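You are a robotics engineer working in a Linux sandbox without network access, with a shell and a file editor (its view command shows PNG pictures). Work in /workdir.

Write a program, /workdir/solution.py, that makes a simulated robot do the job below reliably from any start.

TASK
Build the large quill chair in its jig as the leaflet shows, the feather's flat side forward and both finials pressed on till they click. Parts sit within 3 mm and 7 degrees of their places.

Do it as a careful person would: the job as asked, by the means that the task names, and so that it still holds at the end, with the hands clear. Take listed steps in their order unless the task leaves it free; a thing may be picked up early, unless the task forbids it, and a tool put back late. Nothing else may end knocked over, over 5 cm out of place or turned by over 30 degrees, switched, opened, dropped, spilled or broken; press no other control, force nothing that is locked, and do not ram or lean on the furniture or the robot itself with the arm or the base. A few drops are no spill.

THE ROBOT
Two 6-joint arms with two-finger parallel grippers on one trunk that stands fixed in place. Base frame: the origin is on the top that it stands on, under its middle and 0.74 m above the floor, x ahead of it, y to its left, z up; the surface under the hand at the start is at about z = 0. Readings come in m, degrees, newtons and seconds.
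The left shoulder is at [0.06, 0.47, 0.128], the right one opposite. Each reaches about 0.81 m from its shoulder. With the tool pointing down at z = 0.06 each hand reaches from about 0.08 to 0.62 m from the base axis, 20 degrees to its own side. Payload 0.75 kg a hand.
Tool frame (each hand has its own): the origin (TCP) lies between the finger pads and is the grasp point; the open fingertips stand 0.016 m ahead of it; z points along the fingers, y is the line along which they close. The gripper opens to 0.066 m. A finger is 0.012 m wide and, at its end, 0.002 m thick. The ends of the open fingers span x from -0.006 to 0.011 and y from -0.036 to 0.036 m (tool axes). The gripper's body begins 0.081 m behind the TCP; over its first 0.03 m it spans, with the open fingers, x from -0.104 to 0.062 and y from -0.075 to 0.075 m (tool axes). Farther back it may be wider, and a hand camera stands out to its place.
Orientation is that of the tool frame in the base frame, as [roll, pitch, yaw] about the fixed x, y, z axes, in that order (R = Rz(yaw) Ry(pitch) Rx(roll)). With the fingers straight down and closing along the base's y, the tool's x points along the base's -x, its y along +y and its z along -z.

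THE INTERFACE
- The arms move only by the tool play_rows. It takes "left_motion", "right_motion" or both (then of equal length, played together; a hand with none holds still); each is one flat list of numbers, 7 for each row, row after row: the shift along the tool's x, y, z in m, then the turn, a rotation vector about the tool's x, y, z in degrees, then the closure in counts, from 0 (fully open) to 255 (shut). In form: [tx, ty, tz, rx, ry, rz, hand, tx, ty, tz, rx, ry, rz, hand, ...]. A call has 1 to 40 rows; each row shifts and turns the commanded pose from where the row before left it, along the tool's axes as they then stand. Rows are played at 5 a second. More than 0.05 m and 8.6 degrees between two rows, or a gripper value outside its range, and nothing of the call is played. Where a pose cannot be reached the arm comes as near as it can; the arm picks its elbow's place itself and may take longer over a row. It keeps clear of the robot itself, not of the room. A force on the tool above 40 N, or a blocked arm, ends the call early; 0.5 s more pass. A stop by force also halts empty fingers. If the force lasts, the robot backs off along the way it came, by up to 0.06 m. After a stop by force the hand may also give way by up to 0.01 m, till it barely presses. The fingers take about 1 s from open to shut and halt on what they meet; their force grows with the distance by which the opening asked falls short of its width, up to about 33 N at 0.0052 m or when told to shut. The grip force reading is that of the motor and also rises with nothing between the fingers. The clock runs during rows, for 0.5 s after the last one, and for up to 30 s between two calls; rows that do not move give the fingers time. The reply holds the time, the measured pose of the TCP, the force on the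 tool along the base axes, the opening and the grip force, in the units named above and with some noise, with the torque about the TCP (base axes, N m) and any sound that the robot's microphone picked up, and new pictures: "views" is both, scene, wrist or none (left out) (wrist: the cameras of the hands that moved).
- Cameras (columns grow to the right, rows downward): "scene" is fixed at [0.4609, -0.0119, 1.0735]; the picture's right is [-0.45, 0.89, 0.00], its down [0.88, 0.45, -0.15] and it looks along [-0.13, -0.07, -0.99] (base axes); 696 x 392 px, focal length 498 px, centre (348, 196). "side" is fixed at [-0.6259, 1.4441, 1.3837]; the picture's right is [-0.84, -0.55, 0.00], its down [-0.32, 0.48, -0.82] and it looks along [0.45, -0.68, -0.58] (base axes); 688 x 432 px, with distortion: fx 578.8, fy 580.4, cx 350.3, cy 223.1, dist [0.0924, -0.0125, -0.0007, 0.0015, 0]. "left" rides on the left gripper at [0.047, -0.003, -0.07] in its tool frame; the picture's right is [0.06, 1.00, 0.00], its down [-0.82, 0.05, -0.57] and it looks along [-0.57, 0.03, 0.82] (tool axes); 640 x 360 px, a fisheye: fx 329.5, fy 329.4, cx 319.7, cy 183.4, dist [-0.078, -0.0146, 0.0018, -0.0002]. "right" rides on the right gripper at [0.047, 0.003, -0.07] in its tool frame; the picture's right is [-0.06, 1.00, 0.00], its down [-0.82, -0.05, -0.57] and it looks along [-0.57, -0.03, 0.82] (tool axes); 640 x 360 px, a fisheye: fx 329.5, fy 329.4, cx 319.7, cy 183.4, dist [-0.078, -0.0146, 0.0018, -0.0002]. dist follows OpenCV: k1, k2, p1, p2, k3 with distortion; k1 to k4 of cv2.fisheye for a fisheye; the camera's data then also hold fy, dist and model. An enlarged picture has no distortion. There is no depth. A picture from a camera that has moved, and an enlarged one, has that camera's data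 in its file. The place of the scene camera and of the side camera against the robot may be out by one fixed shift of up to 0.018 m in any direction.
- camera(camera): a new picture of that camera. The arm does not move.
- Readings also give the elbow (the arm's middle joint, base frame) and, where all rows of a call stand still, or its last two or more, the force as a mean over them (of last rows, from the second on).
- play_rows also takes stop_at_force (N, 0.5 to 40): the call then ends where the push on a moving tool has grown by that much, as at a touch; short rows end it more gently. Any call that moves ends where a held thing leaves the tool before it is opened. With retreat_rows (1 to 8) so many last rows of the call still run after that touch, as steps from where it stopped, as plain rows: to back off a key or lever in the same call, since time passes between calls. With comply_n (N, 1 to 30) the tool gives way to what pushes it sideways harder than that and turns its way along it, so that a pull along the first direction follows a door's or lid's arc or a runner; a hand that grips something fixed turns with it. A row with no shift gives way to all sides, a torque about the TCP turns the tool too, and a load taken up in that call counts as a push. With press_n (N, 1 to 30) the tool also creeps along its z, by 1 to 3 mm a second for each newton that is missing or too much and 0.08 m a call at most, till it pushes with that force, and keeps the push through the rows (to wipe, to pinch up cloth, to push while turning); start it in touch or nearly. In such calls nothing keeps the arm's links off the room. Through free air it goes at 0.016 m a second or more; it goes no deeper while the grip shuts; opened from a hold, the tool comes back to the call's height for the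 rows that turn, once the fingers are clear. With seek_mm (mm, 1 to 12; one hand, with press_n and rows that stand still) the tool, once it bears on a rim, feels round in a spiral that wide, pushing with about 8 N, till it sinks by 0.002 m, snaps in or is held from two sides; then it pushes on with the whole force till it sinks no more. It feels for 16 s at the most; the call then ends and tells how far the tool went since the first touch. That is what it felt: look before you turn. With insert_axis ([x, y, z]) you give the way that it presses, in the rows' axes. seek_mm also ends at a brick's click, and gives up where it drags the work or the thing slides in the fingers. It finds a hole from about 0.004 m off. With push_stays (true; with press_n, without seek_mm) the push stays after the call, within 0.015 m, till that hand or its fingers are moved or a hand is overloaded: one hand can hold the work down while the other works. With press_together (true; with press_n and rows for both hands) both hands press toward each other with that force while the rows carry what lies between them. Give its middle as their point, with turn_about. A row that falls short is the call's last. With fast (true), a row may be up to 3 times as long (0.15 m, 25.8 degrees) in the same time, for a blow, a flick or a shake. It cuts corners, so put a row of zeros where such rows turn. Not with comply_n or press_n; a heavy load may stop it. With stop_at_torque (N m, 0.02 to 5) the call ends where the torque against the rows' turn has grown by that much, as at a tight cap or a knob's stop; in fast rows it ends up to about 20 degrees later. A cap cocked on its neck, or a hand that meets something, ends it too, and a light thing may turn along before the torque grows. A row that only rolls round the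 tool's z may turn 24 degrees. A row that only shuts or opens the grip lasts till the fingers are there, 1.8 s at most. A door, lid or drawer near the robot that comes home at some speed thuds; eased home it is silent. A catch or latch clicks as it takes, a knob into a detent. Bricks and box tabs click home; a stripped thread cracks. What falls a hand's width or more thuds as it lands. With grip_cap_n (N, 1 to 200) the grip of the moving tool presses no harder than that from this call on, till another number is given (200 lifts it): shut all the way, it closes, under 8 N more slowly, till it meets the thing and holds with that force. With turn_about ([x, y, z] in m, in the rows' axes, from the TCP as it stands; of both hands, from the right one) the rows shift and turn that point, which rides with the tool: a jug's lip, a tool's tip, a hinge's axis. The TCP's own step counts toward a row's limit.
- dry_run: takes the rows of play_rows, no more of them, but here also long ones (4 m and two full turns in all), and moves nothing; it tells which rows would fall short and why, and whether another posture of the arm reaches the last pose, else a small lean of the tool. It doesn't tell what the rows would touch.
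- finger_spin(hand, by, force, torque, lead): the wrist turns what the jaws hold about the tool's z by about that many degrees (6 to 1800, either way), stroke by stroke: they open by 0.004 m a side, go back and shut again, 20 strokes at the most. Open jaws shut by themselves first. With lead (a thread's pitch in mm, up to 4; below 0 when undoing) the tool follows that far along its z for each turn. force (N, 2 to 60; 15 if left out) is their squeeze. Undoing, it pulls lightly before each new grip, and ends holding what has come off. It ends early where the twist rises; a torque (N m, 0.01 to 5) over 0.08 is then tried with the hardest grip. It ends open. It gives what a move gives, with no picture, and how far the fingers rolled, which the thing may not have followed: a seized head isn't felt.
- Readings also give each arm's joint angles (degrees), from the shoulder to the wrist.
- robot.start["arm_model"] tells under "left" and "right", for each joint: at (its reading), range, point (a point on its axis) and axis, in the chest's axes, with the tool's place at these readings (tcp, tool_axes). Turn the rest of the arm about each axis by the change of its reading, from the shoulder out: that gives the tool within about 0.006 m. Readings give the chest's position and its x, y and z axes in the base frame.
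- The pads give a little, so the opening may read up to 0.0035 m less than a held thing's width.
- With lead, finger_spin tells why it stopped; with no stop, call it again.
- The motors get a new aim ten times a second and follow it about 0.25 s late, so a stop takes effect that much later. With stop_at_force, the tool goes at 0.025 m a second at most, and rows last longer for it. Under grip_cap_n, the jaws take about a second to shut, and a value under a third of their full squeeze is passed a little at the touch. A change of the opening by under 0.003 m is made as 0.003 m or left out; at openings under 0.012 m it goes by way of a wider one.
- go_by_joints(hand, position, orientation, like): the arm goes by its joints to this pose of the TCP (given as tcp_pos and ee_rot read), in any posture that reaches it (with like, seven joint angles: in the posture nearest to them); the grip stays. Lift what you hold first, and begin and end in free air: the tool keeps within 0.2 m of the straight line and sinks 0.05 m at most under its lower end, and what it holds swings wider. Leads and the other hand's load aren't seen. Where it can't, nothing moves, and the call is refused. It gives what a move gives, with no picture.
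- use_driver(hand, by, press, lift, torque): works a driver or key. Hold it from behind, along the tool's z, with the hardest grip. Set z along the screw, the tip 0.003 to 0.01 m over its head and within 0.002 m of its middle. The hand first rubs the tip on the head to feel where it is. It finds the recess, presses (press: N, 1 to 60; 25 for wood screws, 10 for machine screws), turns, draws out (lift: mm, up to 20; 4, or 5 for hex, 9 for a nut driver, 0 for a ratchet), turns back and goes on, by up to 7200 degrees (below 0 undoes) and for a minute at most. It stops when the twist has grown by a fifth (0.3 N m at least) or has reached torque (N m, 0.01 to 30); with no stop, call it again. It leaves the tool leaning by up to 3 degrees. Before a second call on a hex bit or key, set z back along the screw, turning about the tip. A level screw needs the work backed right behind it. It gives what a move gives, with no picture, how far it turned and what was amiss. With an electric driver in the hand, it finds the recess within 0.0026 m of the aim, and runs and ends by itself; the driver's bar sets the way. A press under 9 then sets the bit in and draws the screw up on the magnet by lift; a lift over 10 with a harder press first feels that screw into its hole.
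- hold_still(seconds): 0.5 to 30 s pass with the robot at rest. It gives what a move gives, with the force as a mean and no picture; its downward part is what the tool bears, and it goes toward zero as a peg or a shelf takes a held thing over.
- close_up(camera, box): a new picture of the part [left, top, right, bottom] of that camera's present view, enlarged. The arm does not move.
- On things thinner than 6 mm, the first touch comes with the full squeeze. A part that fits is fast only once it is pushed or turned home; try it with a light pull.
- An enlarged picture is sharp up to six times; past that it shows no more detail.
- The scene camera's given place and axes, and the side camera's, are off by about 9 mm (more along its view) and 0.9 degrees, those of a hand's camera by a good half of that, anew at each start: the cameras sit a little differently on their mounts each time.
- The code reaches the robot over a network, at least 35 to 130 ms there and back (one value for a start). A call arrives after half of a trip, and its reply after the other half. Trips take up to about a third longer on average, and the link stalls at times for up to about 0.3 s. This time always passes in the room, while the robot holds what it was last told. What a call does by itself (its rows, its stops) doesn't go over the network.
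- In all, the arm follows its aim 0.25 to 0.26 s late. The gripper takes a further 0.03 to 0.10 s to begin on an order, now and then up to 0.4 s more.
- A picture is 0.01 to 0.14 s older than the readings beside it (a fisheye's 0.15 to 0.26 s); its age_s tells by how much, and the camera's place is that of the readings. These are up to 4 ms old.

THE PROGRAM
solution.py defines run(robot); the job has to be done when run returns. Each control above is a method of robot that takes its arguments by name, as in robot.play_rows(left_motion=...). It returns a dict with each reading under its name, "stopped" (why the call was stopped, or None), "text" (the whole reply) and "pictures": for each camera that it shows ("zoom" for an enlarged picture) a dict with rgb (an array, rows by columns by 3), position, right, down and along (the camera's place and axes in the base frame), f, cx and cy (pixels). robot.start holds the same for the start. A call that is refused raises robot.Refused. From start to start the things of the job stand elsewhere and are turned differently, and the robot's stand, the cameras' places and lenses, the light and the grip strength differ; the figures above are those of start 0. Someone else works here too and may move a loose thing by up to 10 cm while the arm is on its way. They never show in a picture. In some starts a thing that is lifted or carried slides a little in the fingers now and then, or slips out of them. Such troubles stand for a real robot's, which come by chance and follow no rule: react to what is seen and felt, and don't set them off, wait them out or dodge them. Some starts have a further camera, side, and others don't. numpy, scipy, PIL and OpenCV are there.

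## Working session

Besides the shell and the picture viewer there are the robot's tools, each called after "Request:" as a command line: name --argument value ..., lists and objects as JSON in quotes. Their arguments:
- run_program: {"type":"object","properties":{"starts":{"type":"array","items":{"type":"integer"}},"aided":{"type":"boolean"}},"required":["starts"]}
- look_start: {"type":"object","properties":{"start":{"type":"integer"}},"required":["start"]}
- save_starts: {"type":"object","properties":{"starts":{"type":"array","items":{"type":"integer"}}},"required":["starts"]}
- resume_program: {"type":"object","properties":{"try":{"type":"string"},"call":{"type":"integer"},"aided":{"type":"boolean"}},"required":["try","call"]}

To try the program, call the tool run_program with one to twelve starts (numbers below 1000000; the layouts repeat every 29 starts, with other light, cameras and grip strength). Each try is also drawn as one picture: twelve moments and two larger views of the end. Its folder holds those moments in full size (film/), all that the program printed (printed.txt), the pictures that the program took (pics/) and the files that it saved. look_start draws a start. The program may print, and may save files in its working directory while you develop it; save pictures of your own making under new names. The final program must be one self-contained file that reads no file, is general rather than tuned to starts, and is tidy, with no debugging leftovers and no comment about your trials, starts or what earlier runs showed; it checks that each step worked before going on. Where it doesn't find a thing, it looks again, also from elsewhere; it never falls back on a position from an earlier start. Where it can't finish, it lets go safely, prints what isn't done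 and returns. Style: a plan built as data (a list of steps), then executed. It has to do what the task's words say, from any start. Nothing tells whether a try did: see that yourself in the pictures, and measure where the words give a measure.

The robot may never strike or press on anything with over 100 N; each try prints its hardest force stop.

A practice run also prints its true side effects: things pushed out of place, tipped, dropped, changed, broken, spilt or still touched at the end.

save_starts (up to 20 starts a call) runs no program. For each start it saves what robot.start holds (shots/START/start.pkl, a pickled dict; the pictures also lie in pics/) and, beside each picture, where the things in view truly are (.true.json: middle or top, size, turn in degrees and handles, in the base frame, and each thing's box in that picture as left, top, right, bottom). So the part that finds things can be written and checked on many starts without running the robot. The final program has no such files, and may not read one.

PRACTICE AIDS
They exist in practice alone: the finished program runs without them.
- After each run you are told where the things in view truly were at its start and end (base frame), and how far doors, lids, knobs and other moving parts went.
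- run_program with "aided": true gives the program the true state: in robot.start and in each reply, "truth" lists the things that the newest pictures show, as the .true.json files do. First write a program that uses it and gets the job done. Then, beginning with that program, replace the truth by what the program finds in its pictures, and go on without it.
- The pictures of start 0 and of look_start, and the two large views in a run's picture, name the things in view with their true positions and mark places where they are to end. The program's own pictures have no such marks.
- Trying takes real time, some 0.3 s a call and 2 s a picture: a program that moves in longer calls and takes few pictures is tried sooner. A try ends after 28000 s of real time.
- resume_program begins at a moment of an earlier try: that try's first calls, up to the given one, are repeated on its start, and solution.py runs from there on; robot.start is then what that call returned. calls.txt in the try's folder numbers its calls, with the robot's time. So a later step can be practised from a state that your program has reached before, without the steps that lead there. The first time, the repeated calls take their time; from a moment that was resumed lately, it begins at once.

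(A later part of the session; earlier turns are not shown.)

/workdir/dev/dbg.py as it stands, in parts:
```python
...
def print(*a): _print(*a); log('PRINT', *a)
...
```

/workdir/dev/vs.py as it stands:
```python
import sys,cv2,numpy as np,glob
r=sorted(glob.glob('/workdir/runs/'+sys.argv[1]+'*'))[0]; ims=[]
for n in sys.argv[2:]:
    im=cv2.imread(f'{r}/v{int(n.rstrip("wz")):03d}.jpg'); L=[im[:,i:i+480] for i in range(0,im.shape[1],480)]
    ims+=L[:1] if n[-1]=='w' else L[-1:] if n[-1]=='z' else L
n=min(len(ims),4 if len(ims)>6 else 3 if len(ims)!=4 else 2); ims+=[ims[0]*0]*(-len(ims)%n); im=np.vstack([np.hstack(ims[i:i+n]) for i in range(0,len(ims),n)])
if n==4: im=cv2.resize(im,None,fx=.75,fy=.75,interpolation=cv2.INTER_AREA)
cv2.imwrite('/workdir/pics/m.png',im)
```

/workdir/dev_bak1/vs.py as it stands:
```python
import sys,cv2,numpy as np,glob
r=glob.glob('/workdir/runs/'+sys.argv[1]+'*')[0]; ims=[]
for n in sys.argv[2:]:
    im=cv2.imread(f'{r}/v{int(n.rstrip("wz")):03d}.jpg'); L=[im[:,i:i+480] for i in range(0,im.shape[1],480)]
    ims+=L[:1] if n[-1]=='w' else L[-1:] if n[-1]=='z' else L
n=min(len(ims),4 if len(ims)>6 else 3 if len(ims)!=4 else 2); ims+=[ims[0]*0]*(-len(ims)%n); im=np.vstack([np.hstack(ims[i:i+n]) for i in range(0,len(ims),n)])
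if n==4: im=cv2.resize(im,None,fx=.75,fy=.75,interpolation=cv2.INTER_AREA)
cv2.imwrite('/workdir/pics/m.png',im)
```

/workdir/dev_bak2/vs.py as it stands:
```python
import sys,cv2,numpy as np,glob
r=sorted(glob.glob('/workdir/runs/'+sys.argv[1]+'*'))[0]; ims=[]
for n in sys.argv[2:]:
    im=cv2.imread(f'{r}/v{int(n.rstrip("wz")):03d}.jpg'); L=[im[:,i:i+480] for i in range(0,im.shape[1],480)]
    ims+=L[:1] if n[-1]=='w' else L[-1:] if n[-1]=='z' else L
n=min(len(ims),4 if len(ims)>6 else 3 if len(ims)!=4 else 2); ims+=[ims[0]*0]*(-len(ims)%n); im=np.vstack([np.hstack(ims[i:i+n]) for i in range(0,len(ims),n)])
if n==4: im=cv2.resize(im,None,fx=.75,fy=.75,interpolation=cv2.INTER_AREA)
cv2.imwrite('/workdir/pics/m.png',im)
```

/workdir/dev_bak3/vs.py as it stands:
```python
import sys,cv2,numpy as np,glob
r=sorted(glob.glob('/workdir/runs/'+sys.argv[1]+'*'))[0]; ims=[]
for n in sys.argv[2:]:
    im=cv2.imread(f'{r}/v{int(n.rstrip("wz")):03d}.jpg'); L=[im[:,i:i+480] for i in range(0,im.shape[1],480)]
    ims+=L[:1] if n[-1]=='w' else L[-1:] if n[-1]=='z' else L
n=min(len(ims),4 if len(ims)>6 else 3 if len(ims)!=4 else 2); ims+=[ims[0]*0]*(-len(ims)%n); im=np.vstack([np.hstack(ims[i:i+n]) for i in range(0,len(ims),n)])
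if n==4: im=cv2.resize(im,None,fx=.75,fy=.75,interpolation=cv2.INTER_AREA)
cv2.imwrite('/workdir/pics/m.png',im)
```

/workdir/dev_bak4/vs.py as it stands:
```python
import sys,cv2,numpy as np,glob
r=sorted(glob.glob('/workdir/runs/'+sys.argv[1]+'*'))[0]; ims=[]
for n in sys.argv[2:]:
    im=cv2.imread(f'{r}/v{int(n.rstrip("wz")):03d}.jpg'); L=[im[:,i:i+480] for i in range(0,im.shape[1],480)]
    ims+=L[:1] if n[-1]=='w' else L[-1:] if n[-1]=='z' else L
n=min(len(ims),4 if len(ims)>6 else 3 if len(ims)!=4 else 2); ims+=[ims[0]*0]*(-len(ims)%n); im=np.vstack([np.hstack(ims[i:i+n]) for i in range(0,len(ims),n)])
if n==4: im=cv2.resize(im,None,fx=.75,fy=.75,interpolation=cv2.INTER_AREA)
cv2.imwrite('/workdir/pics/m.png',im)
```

View /workdir/runs/044_start116026/film.png

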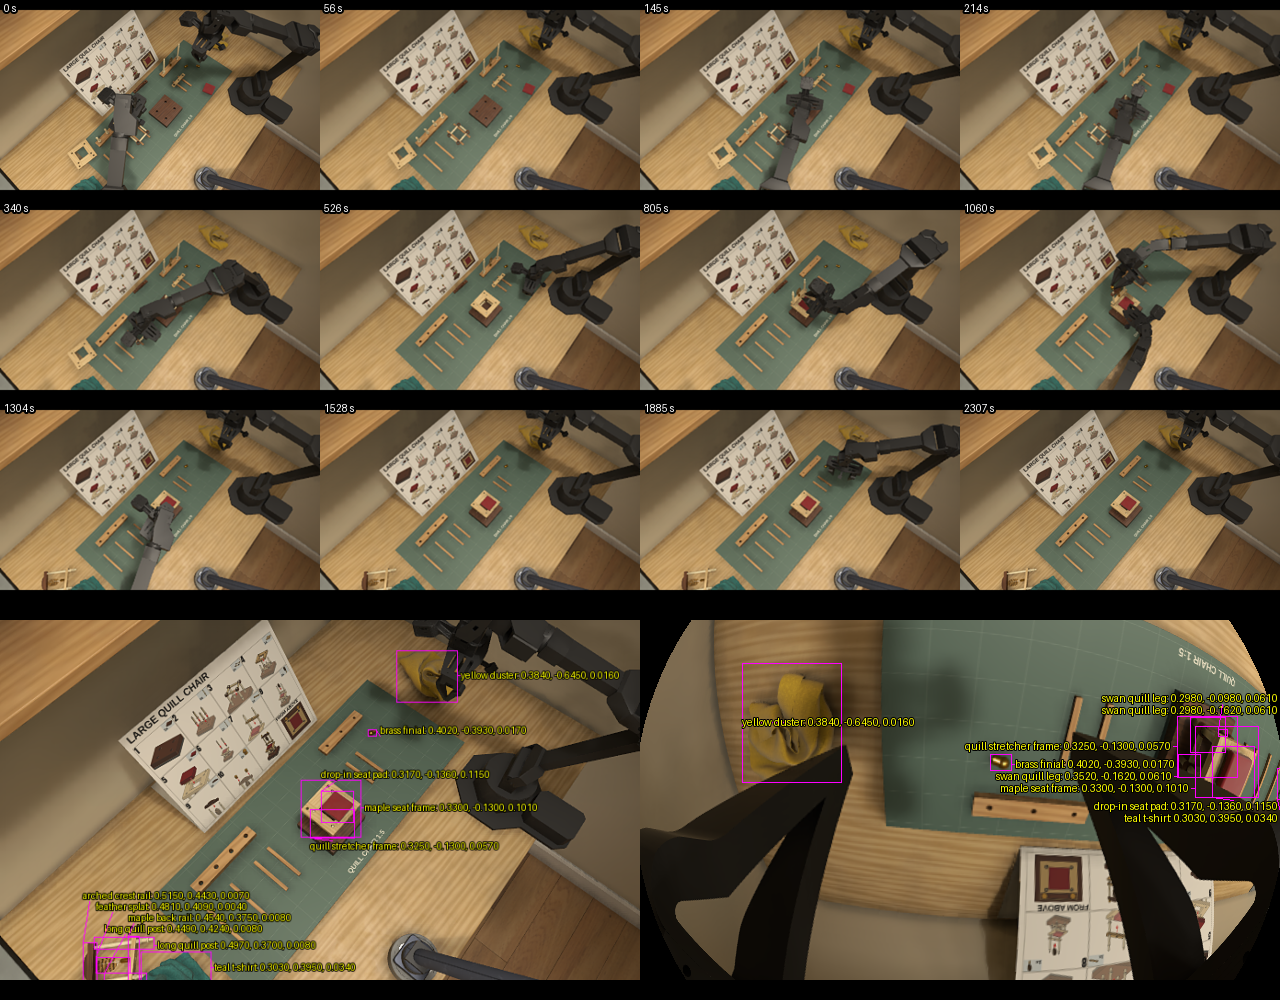

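```bash
cd /workdir/dev; sed -n 152,176p ../runs/044_start29009/log.txt | cut -c1-180; echo; sed -n 333,372p ../runs/044_start116026/log.txt | grep -v "^    [0-9a-z ]* \[" | cut -c1-180; echo; sed -n 418,500p ../runs/044_start29009/log.txt | cut -c1-150 | head -62
```

```text
== 5 seat call 202 t 393 cpu 104
    grip 66 width 65.60
  look#206 l ok  1149/1303 d [-0.2 -0.4  0. ] 
   meas inspect seat 0.79/875 d [-0.  0.  0.  0.  0.  0.] at [-52.4 338.8  15.1] ax [-6.8  3. ] yaw -23.6 v37 
 choose left [ 0. 35.  8.] head -24 lean 7 q [-15.  -3. 136.  -2.  40.  11.] -> head 0 lean -0 q [-56.  30.  68.   0.  81. -55.] short 0.00 cost 1.19 opening 39 0s
    grip 39 width 38.80
  look#210 l ok  397/591 d [-0.6 -0.4 -0. ] 
   meas grab seat 0.07/1115 d [ 0.7  0.2  0.1  0.2  0.6 -0. ] at [-51.6 338.8  15.3] ax [-6.3  2.5] yaw -23.6 v38 
PRINT seat: the seat is not where it was
  did open_up
  did open_up
    grip 66 width 65.60
  look#215 l ok  3975/4531 d [-0.6 -0.7  0.7] 
  look#220 r ok  3735/4239 d [0.1 0.2 0.2] seat:0.3 
== 99 review [] call 220 t 421 cpu 107
    rear right leg [ 0.1 -0.3  0.4 -0.1 -0.   0. ] 108/121 False
    front right leg [ 0.  -0.3  0.5 -0.   0.1  0. ] 105/122 False
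    rear left leg [ 0.1  0.1  0.4  0.3 -0.1  0. ] 145/157 False
    front left leg [-0.  -0.4  0.8  0.1  0.  -0. ] 136/147 False
    stretcher [ 0.1 -0.  -0.2 -0.   0.  -0.1] 592/664 False
== 5 seat call 220 t 421 cpu 108
  look#224 l ok  997/1270 d [ 0.1 -0.5 -0. ] 
  look#227 l ok  1277/1428 d [-0.1 -0.3  0. ] 
   meas inspect seat 0.77/869 d [ 0. -0. -0.  0. -0. -0.] at [-81.6 331.9  15.1] ax [-6.8  3.2] yaw -24.8 v39 
 choose left [ 0. 35.  6.] head -25 lean -3 q [-19.  -2. 134.   0.  50.   6.] -> head 0 lean -10 q [-53.  35.  61.  -8.  90. -52.] short 0.00 cost 1.78 opening 39 0s

  sits True [-0.1 -0.  -0.1 -0.7  0.7  0.5] sd 0.5
== 11 crest call 407 t 834 cpu 133
  look#410 r ok  403/409 d [-0.   0.2  0.2] 
   meas inspect crest 0.87/417 d [-0.  0. -0. -0. -0.  0.] at [146.  -22.1  10.5] ax [-0.9  0.6] yaw 176.2 v75 
 choose right [ 0.   0.8 11.4] head 86 lean 9 q [ 33.  38.  72.   8.  64. -54.] -> head -270 lean 10 q [ 46.  13.  73.   7.  86. -42.] short 0.00 cost 2.41 opening 26 0s
    grip 26 width 26.10
  look#414 r ok  342/408 d [-0.3 -0.1  0.1] 
   meas grab crest 0.10/610 d [-1.6 -0.1 -0.2 -0.4 -0.6 -0.3] at [147.7 -22.2  10.3] ax [-0.3  0.2] yaw 175.9 v76 
PRINT crest: the crest is not where it was
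  did open_up
  did open_up
  look#419 l ok  3637/4207 d [ 0.  -1.5  0.6] crest:0.2 
    grip 66 width 66.10
  look#425 r ok  3900/4545 d [-0.1 -0.2  0.4] crest:0.1 
== 99 review [] call 425 t 868 cpu 137
== 11 crest call 425 t 869 cpu 137
  look#428 r ok  363/414 d [-0.1  0.1  0.1] 
  look#431 r ok  607/736 d [-0.   0.1  0.1] 
   meas inspect crest 0.95/405 d [-0.  0.  0.  0. -0.  0.] at [92.3  3.1 10.1] ax [-0.4 -0.3] yaw 0.6 v77 
 RELAY
 choose right [ -0.  -36.2  10.9] head -89 lean -30 q [ 27.  25. 100.  38.  45.  93.] -> head -225 lean -30 q [ 76.  17. 115. -27.  68. -42.] short 0.00 cost 19.43 opening 26 13s
    grip 26 width 26.10
  look#435 r ok  292/393 d [ 0.5 -0.1  0.1] jig:0.2 
   meas grab crest 0.96/290 d [-0.1  0.4 -0.2  0.5 -0.2  0. ] at [92.2  3.4  9.9] ax [-0.6 -0.9] yaw 0.7 v78 
    grip 0 width 12.50
  look#441 r ok T 151/203 d [ 0.2 -0.3  0.2] jig:0.2 
   meas grab crest 0.91/309 d [-0.  -0.2 -0.5 -0.6 -0.2 -0.1] at [92.6  3.2  9.4] ax [-1.2 -0.3] yaw 0.8 v79 

  sits True [-0.1 -0.4  0.7  1.8 -0.7 -0. ] sd 1.5
== 13 second finial call 500 t 986 cpu 167
    grip 66 width 66.00
  look#505 r ok  420/441 d [ 0.3 -0.2  0. ] 
   meas inspect finial 0.82/259 d [-0. -0. -0. -0.  0.  0.] at [  13.9 -381.4   16.8] ax [49.  29.2] yaw 21.2 v91 
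 choose right [-3.4  0.  15.5] head 31 lean -35 q [22. 33. 88. -5. 93. -6.] -> head 59 lean 50 q [54.  7. 92.  6. 31. -7.] short 0.00 cost 3.74 openin
    grip 28 width 27.90
  look#509 r ok  194/208 d [ 0.1 -0.2 -0.2] 
   meas grab finial 0.94/213 d [ 0.6 -0.   0.2  0.3 -0.8 -0. ] at [  14.1 -381.3   16.2] ax [49.1 29. ] yaw 22.5 v92 
    creep  [15.5  9.4 12.8] -> [ 0.6 -0.4 -2. ] turn [0.1 0.1 0. ] Fz -3
    creep  [ 0.6 -0.4 13.5] -> [ 0.3 -0.3  2.2] turn [ 0.1 -0.1  0. ] Fz 0
    creep  [ 0.3 -0.3  2.2] -> [0.8 0.  1.8] turn [ 0.1 -0.4  0. ] Fz 1
    grip 0 width 13.30
  look#516 r ok T 95/101 d [-0.2 -0.5  0.2] 
   meas grab finial 0.89/159 d [-0.2  0.1 -0.1  0.9 -0.5 -0. ] at [  14.3 -381.9   16.4] ax [49.5 28.1] yaw 23.8 v93 
 steady left head -44 lean 45 q [-68.  10. 107.  42.  26. -85.] apart 36 2s
    grip 0 width 0.00
  look#520 l ok  716/875 d [-0.  -0.3  0.3] 
    creep  [-0.7 -3.  17. ] -> [-0.2 -2.8  4.3] turn [-0.8  0.1  0.1] Fz 3
    creep  [-0.2 -2.8  4.3] -> [-0.  -0.1  0.7] turn [ 0.1 -0.1  0.1] Fz 1
    press (8,) [-0.  -0.1  7.7] -> [-0.3  1.1 -0.3] turn [-0.4  0.4  0.7] Fz 10
    creep  [ 0.1 -0.6  6.6] -> [-0.9 -0.6  0.8] turn [-0.3  0.1  0.1] Fz -0
  look#527 r ok  844/1021 d [ 0.2 -0.1  0.5] 
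   meas check_hold finial 0.35/137 d [ 0.6  0.1 -2.9  0.1  2.5 -0. ] at [  5.  -34.7 242.9] ax [1.5 2.4] yaw 59.1 v94 
    creep  [-1.  -0.3  8.2] -> [ 2.  -0.4 -2.9] turn [-0.3  0.1 -0.1] Fz 1
    creep  [ 2.  -0.4 -2.9] -> [-0.6 -0.1 -2.8] turn [-0.3  0.3 -0.1] Fz -1
    press (5,) [-0.6 -0.1  3.7] -> [ 0.1 -0.1  3.3] turn [ 0.3 -0.3  0.1] Fz 8
    creep  [ 0.1 -0.1 -7.2] -> [-0.7 -0.2 -0.5] turn [-0.   0.2  0.2] Fz -3
  look#533 r ok  857/1025 d [0.1 0.4 0.3] 
   meas check_hold finial 0.34/139 d [-0.2 -0.1  0.1  0.1  0.1 -0. ] at [  5.1 -34.6 238.1] ax [0.3 0.1] yaw 59.6 v95 
    creep  [-1.1 -0.2  3.5] -> [-0.5  0.1  1.9] turn [0.4 0.2 0. ] Fz 0
    press (5,) [-0.5  0.1  8.4] -> [-0.6 -0.1  3.2] turn [ 0.3 -0.4  0.4] Fz 6
    creep  [-0.6 -0.1 -7.3] -> [-0.6  0.5  1. ] turn [0.2 0.1 0.1] Fz 2
  look#538 r ok  812/969 d [0.2 0.1 0.3] 
   meas check_hold finial 0.36/132 d [-1.4 -0.2  0.4 -0.1  2.1 -0.1] at [  5.1 -34.9 239.8] ax [1.  1.8] yaw 59.7 v96 
    creep  [-1.1 -0.6  5.3] -> [-0.4  0.3 -1.3] turn [-0.1  0.2 -0.1] Fz -3
    press (5,) [-0.4  0.3  5.2] -> [-0.5  0.5  3.6] turn [ 0.5 -0.3  0.2] Fz 4
    creep  [-0.5  0.5 -6.9] -> [-0.1  0.  -0.2] turn [ 0.   0.1 -0.1] Fz 1
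  look#543 r ok  761/951 d [-0.2  0.1  0.2] 
   meas check_hold finial 0.32/135 d [-0.1 -0.1  0.1  0.1 -0.1 -0. ] at [  6.4 -33.4 237.8] ax [-0.8 -2. ] yaw 59.9 v97 
    creep  [0.2 1.2 3. ] -> [ 0.3 -0.2  4.7] turn [ 0.5 -0.4 -0.1] Fz -4
    creep  [ 0.3 -0.2  4.7] -> [-0.6 -0.2  1.5] turn [0.1 0.1 0. ] Fz -0
    press (5,) [-0.6 -0.2  8. ] -> [1.1 0.4 2.7] turn [ 0.3 -0.5 -0. ] Fz 8
    creep  [ 1.1  0.4 -7.8] -> [-0.1  0.4 -1.3] turn [-0.1  0.2  0. ] Fz -2
  look#549 r ok  817/988 d [0.1 0.2 0.9] 
   meas check_hold finial 0.34/135 d [-0.2 -0.1  0.1  0.1 -0.  -0. ] at [  6.2 -34.1 237.8] ax [0.1 0.2] yaw 59.8 v98 
    creep  [0.  0.3 3.1] -> [0.6 0.4 1.3] turn [ 0.1 -0.2  0. ] Fz 0
    press (5,) [0.6 0.4 7.8] -> [0.3 1.  3.3] turn [ 0.5 -0.3  0.2] Fz 6
    creep  [ 0.3  1.  -7.2] -> [-0.6  0.5 -1.9] turn [-0.1  0.2  0.1] Fz -4
  look#554 r ok  857/1038 d [0.1 0.3 0.7] 
   meas check_hold finial 0.35/135 d [-0.2 -0.1  0.1  0.1  0.  -0. ] at [  5.7 -33.8 237. ] ax [0.3 0.1] yaw 59.9 v99 
    press (5,) [-0.4  1.   8.5] -> [0.2 0.7 3.1] turn [ 0.3 -0.3  0.1] Fz 8
    creep  [ 0.2  0.7 -7.4] -> [-0.6 -0.3 -2.7] turn [-0.4  0.4 -0.1] Fz -1
  look#558 r ok  881/1064 d [-0.2 -0.1  0.7] 
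   meas check_hold finial 0.33/135 d [-0.2 -0.1  0.1  0.  -0.1 -0. ] at [  5.6 -35.1 236.1] ax [0.3 0.4] yaw 59.9 v100 
    press (5,) [-1.1 -0.4  7.8] -> [0.3 0.7 2.9] turn [ 0.4 -0.4  0.2] Fz 3
    creep  [ 0.3  0.7 -7.6] -> [ 0.  -0.5 -2.3] turn [-0.2  0.2  0.1] Fz -4
  look#562 r ok  850/1034 d [0.6 0.4 0.5] 
   meas check_hold finial 0.35/133 d [-0.2 -0.   0.1  0.1  0.2 -0. ] at [  6.8 -34.8 236.4] ax [0.3 0.5] yaw 60.0 v101 
    press (5,) [ 0.6 -0.3  8.4] -> [1.1 0.5 3.3] turn [ 0.3 -0.5  0. ] Fz 4
    creep  [ 1.1  0.5 -7.2] -> [ 0.2  0.7 -0.7] turn [-0.   0.2  0. ] Fz -0
  look#566 r ok  704/991 d [0.1 0.  0.1] 
```

```bash
cd /workdir/dev; python vs.py 044_start29009 93z 94 95z 97z 101z; cp ../pics/m.png ../pics/m2.png; python vs.py 044_start58013 84 85 86
```

```text
(no output)
```

View /workdir/pics/m2.png

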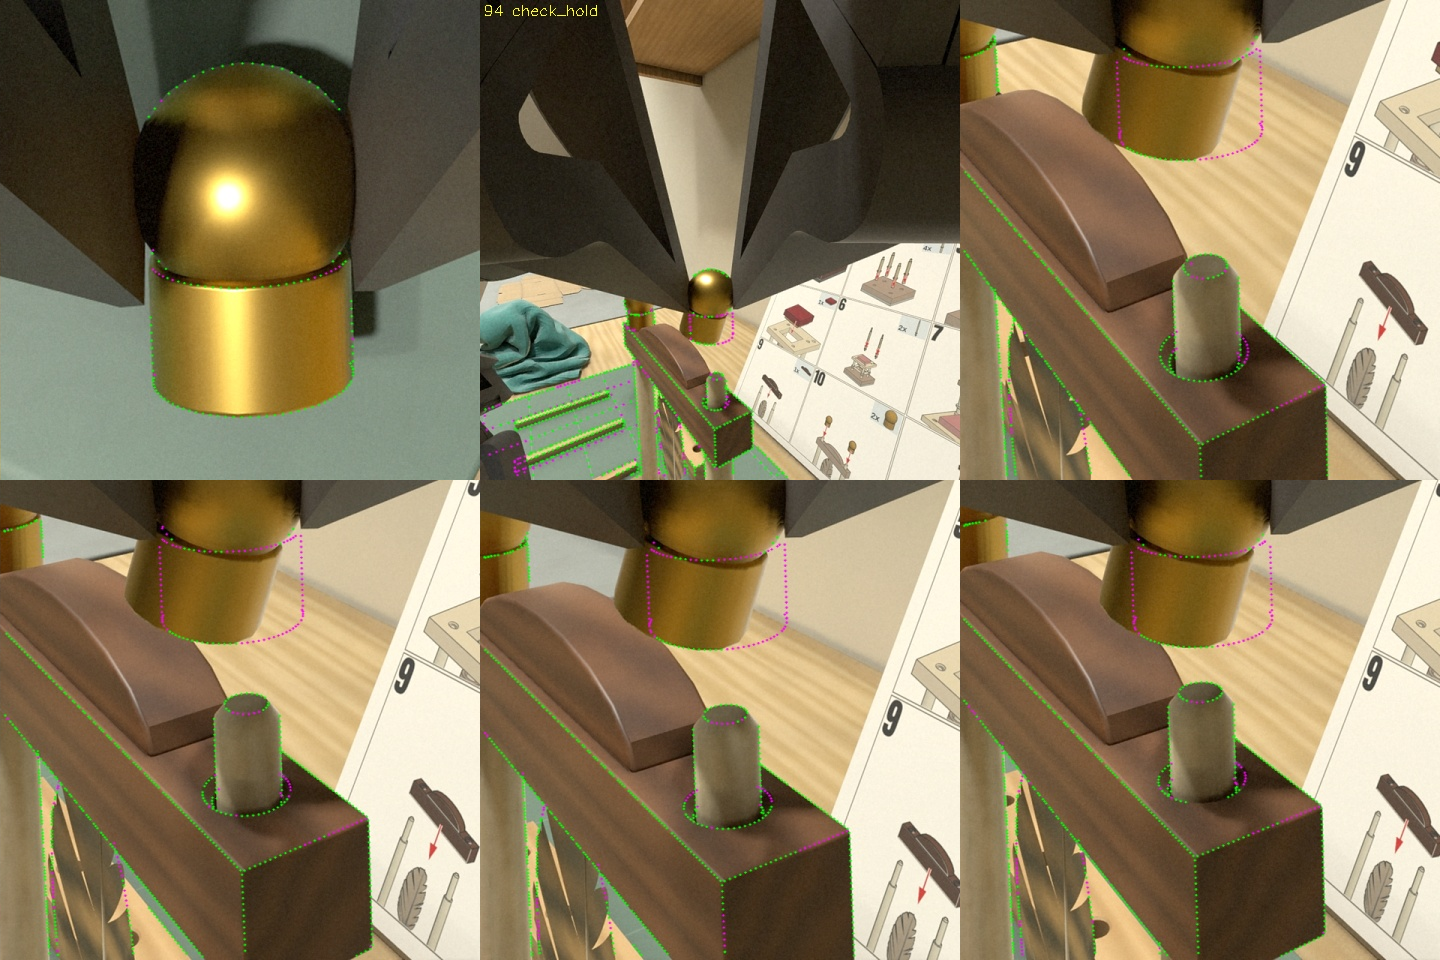

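View /workdir/pics/m.png

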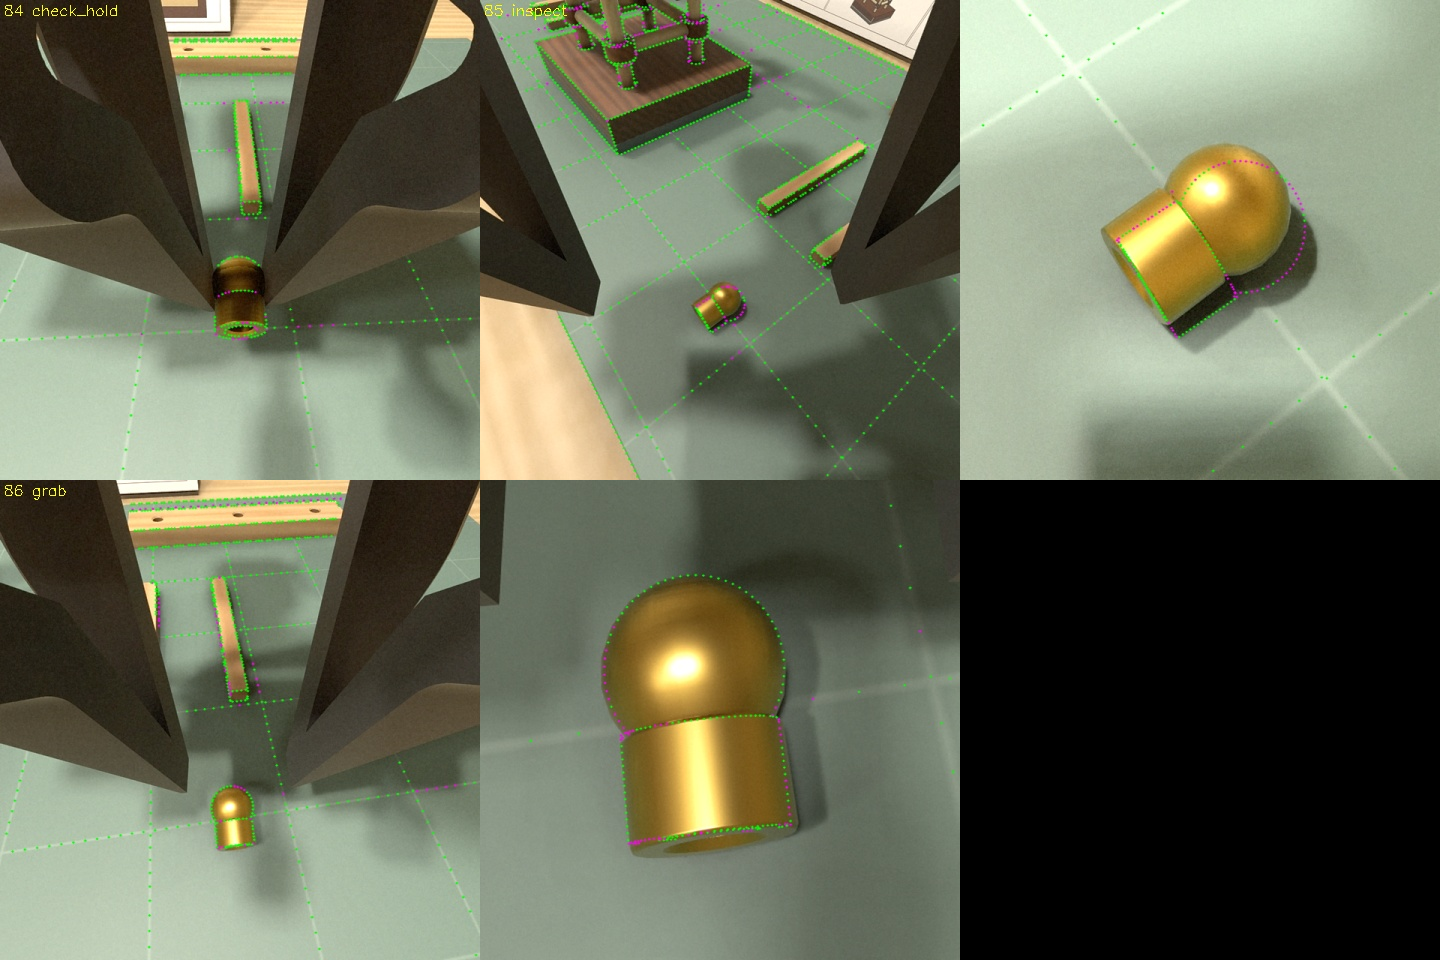

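```bash
cd /workdir/dev; cat ../runs/04[134]*/log.txt | grep " meas " | awk '{split($4,a,"/"); print $2,$3,a[1]}' | python -c "
import sys,collections,numpy as np
D=collections.defaultdict(list)
for l in sys.stdin: a,b,c=l.split(); D[a,b].append(float(c))
for k in sorted(D): print(k,len(D[k]),np.sort(D[k])[:6],np.median(D[k]).round(2))"; grep -h "meas check_hold" ../runs/04[134]*/log.txt | python -c "
import sys,re,numpy as np
for l in sys.stdin:
    d=np.array(re.search(r'd \[(.*?)\]',l)[1].split(),float)
    if np.abs(d[:3]).max()>2 or np.abs(d[3:5]).max()>3.5: print(l[8:130])"
```

```text
('check_hold', 'crest') 34 [0.76 0.78 0.79 0.8  0.82 0.82] 0.88
('check_hold', 'feather') 21 [0.6  0.7  0.71 0.75 0.76 0.77] 0.8
('check_hold', 'finial') 72 [0.3  0.32 0.33 0.34 0.34 0.34] 0.85
('check_hold', 'leg') 101 [0.8  0.8  0.81 0.82 0.82 0.83] 0.89
('check_hold', 'pad') 8 [0.8  0.82 0.87 0.88 0.89 0.89] 0.88
('check_hold', 'post') 32 [0.82 0.83 0.84 0.84 0.85 0.85] 0.88
('check_hold', 'rail') 30 [0.71 0.73 0.74 0.75 0.75 0.76] 0.84
('check_hold', 'seat') 18 [0.81 0.82 0.83 0.84 0.84 0.84] 0.86
('check_hold', 'stretcher') 38 [0.32 0.72 0.73 0.73 0.74 0.74] 0.79
('grab', 'crest') 25 [0.1  0.78 0.79 0.81 0.87 0.87] 0.89
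('grab', 'feather') 26 [0.36 0.61 0.62 0.65 0.66 0.66] 0.7
('grab', 'finial') 46 [0.34 0.41 0.55 0.62 0.73 0.74] 0.88
('grab', 'leg') 64 [0.69 0.71 0.74 0.74 0.76 0.78] 0.85
('grab', 'pad') 16 [0.64 0.67 0.73 0.76 0.77 0.8 ] 0.8
('grab', 'post') 32 [0.69 0.74 0.79 0.8  0.82 0.82] 0.85
('grab', 'rail') 16 [0.7  0.81 0.82 0.84 0.84 0.87] 0.89
('grab', 'seat') 21 [0.07 0.79 0.81 0.84 0.84 0.84] 0.91
('grab', 'stretcher') 16 [0.77 0.82 0.83 0.84 0.85 0.85] 0.87
('inspect', 'crest') 13 [0.82 0.85 0.86 0.87 0.87 0.88] 0.91
('inspect', 'feather') 2 [0.49 0.69] 0.59
('inspect', 'finial') 35 [0.56 0.57 0.57 0.63 0.63 0.66] 0.86
('inspect', 'pad') 8 [0.74 0.79 0.8  0.82 0.84 0.91] 0.83
('inspect', 'post') 7 [0.67 0.71 0.72 0.72 0.72 0.72] 0.72
('inspect', 'rail') 8 [0.87 0.87 0.87 0.88 0.9  0.9 ] 0.89
('inspect', 'seat') 11 [0.77 0.77 0.77 0.79 0.79 0.81] 0.81
('inspect', 'stretcher') 8 [0.88 0.89 0.89 0.89 0.9  0.92] 0.9
('sits', 'crest') 11 [0.26 0.31 0.41 0.85 0.88 0.9 ] 0.9
('sits', 'feather') 20 [0.09 0.12 0.17 0.2  0.24 0.33] 0.7
('sits', 'finial') 30 [0.06 0.06 0.1  0.17 0.18 0.19] 0.3
('sits', 'leg') 32 [0.77 0.79 0.81 0.83 0.83 0.85] 0.88
('sits', 'pad') 19 [0.65 0.68 0.69 0.71 0.71 0.71] 0.73
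('sits', 'post') 22 [0.13 0.17 0.2  0.25 0.25 0.26] 0.84
('sits', 'rail') 9 [0.51 0.72 0.85 0.85 0.86 0.86] 0.86
('sits', 'seat') 8 [0.81 0.81 0.87 0.9  0.9  0.91] 0.9
('sits', 'stretcher') 8 [0.77 0.77 0.78 0.79 0.82 0.84] 0.8
check_hold finial 0.76/130 d [ 3.2 -0.1 -0.8 -0.1 -2.2 -0. ] at [  9.9 -32.2 221.2] ax [-0.7 -0.5] yaw 60.9 v85 

check_hold finial 0.87/126 d [-0.7  0.2  0.7  0.2 -3.7  0. ] at [  8.5 -35.2 222.3] ax [-1.5 -3.3] yaw 61.2 v86 

check_hold finial 0.84/85 d [ 1.8  0.1  0.   0.3 -4.7 -0. ] at [  6.6  37.  222.2] ax [-1.4 -3.8] yaw 74.9 v82 

check_hold finial 0.86/132 d [-0.4 -0.   0.4 -0.3 -4.2 -0.1] at [  5.9 -36.2 223.9] ax [-1.2 -0.6] yaw 46.0 v88 

check_hold finial 0.90/136 d [ 1.2 -0.1 -0.1 -0.6 -3.8 -0.1] at [  4.9 -36.  222.2] ax [-2.9 -1.9] yaw 45.9 v90 

check_hold post 0.86/522 d [-2.7 -0.4 -0.3 -0.5  1.   0. ] at [ 7.  33.8 98.3] ax [0.1 0.9] yaw 60.1 v48 

check_hold finial 0.90/77 d [-0.3  0.  -0.1  0.   5.  -0. ] at [  7.2 -33.  213.2] ax [2.9 5. ] yaw 61.3 v105 

check_hold finial 0.88/54 d [-0.5 -0.  -0.1 -0.   5.6 -0. ] at [  7.3 -36.  213.4] ax [0.7 1.5] yaw 60.9 v108 

check_hold finial 0.30/51 d [  7.2  -2.    1.1  -4.2 -15.6   0.1] at [-108.5  176.4   31.8] ax [53.3  0.1] yaw 35.8 v123 

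check_hold finial 0.56/17 d [ 1.4 -0.3  8.3 -1.4 -5.4  0. ] at [-104.8 -182.    35.4] ax [56.3  2.2] yaw -54.9 v124 

check_hold finial 0.61/82 d [-3.6 -0.2  0.7  0.2  1.2 -0. ] at [  6.7 -39.4 211. ] ax [1.5 2.5] yaw 61.0 v142 

check_hold finial 0.88/57 d [ 2.6  0.2 -0.5  0.1 -1.3  0. ] at [ 10.1 -33.7 214.2] ax [-0.4 -0.7] yaw 61.1 v148 

check_hold feather 0.60/164 d [-0.4  0.3 -0.4  1.  11.9  0.1] at [  5.    1.4 149.3] ax [11.9 -1.6] yaw 0.5 v65 TRUE [369.
check_hold crest 0.89/469 d [-0.1  0.5 -0.2  3.7  0.  -0.2] at [ 10.7  -4.7 228.1] ax [-1.1 -1.5] yaw 1.0 v81 

check_hold finial 0.59/100 d [  7.4   0.1   0.5   0.3 -12.1   0.1] at [ 11.8  40.  222.9] ax [ -3.4 -10.9] yaw 75.7 v92 

check_hold pad 0.80/338 d [ 0.   0.5  0.3 -0.1 -9.8  0.1] at [-35.7   0.9 122.6] ax [ -0.3 -10.1] yaw 89.2 v46 

check_hold leg 0.91/287 d [ 2.4 -0.5 -1.3 -0.6 -2.8  0. ] at [ -8.2 -31.9  27.9] ax [-0.9  1.6] yaw -45.1 v4 

check_hold leg 0.89/278 d [ 3.5 -1.6  0.  -1.6 -3.5  0. ] at [-8.2 32.1 27.6] ax [-1.2  2.2] yaw -29.6 v16 

check_hold stretcher 0.32/1088 d [-0.1  0.  -4.1 -5.   0.1  0.1] at [-35.9  -1.5 118.5] ax [-0.2  5.4] yaw 0.5 v28 

check_hold stretcher 0.78/1102 d [-0.3 -0.1  0.1  3.6  3.9  0.1] at [-36.8   0.  100.6] ax [ 3.7 -3.6] yaw 0.4 v29 

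check_hold finial 0.35/137 d [ 0.6  0.1 -2.9  0.1  2.5 -0. ] at [  5.  -34.7 242.9] ax [1.5 2.4] yaw 59.1 v94 

check_hold seat 0.90/961 d [-0.3 -0.  -3.5  0.1  3.7  0.3] at [-35.6  -0.4 118.4] ax [3.6 0.1] yaw 0.6 v37 

check_hold pad 0.82/352 d [ 0.9 -2.4 -2.8 -9.7  0.1  0. ] at [-37.1   5.8 119.7] ax [ 0.1 -9.8] yaw -179.4 v44 

check_hold crest 0.89/615 d [-0.1  0.1 -2.5  0.  -0.1 -0.2] at [  4.9   2.5 241.7] ax [0.3 0.2] yaw 0.5 v73 

check_hold crest 0.88/596 d [-0.1  0.1 -2.5  0.1 -0.  -0.2] at [  3.7  -1.  228.7] ax [-0.7 -0.1] yaw 0.0 v74 

check_hold crest 0.89/591 d [-0.1  0.1 -2.6  0.2 -0.1 -0.2] at [  3.2  -0.2 228.5] ax [-1.  -0.2] yaw 0.2 v75 

check_hold crest 0.91/606 d [-0.1  0.1 -2.5  0.3 -0.1 -0.2] at [  4.3   0.8 241.9] ax [-0.5 -0.5] yaw 0.4 v76 

check_hold crest 0.82/591 d [-0.1  0.2 -2.8  0.4  0.  -0.2] at [  6.    1.3 222.3] ax [0.8 0.7] yaw 0.5 v77 
```

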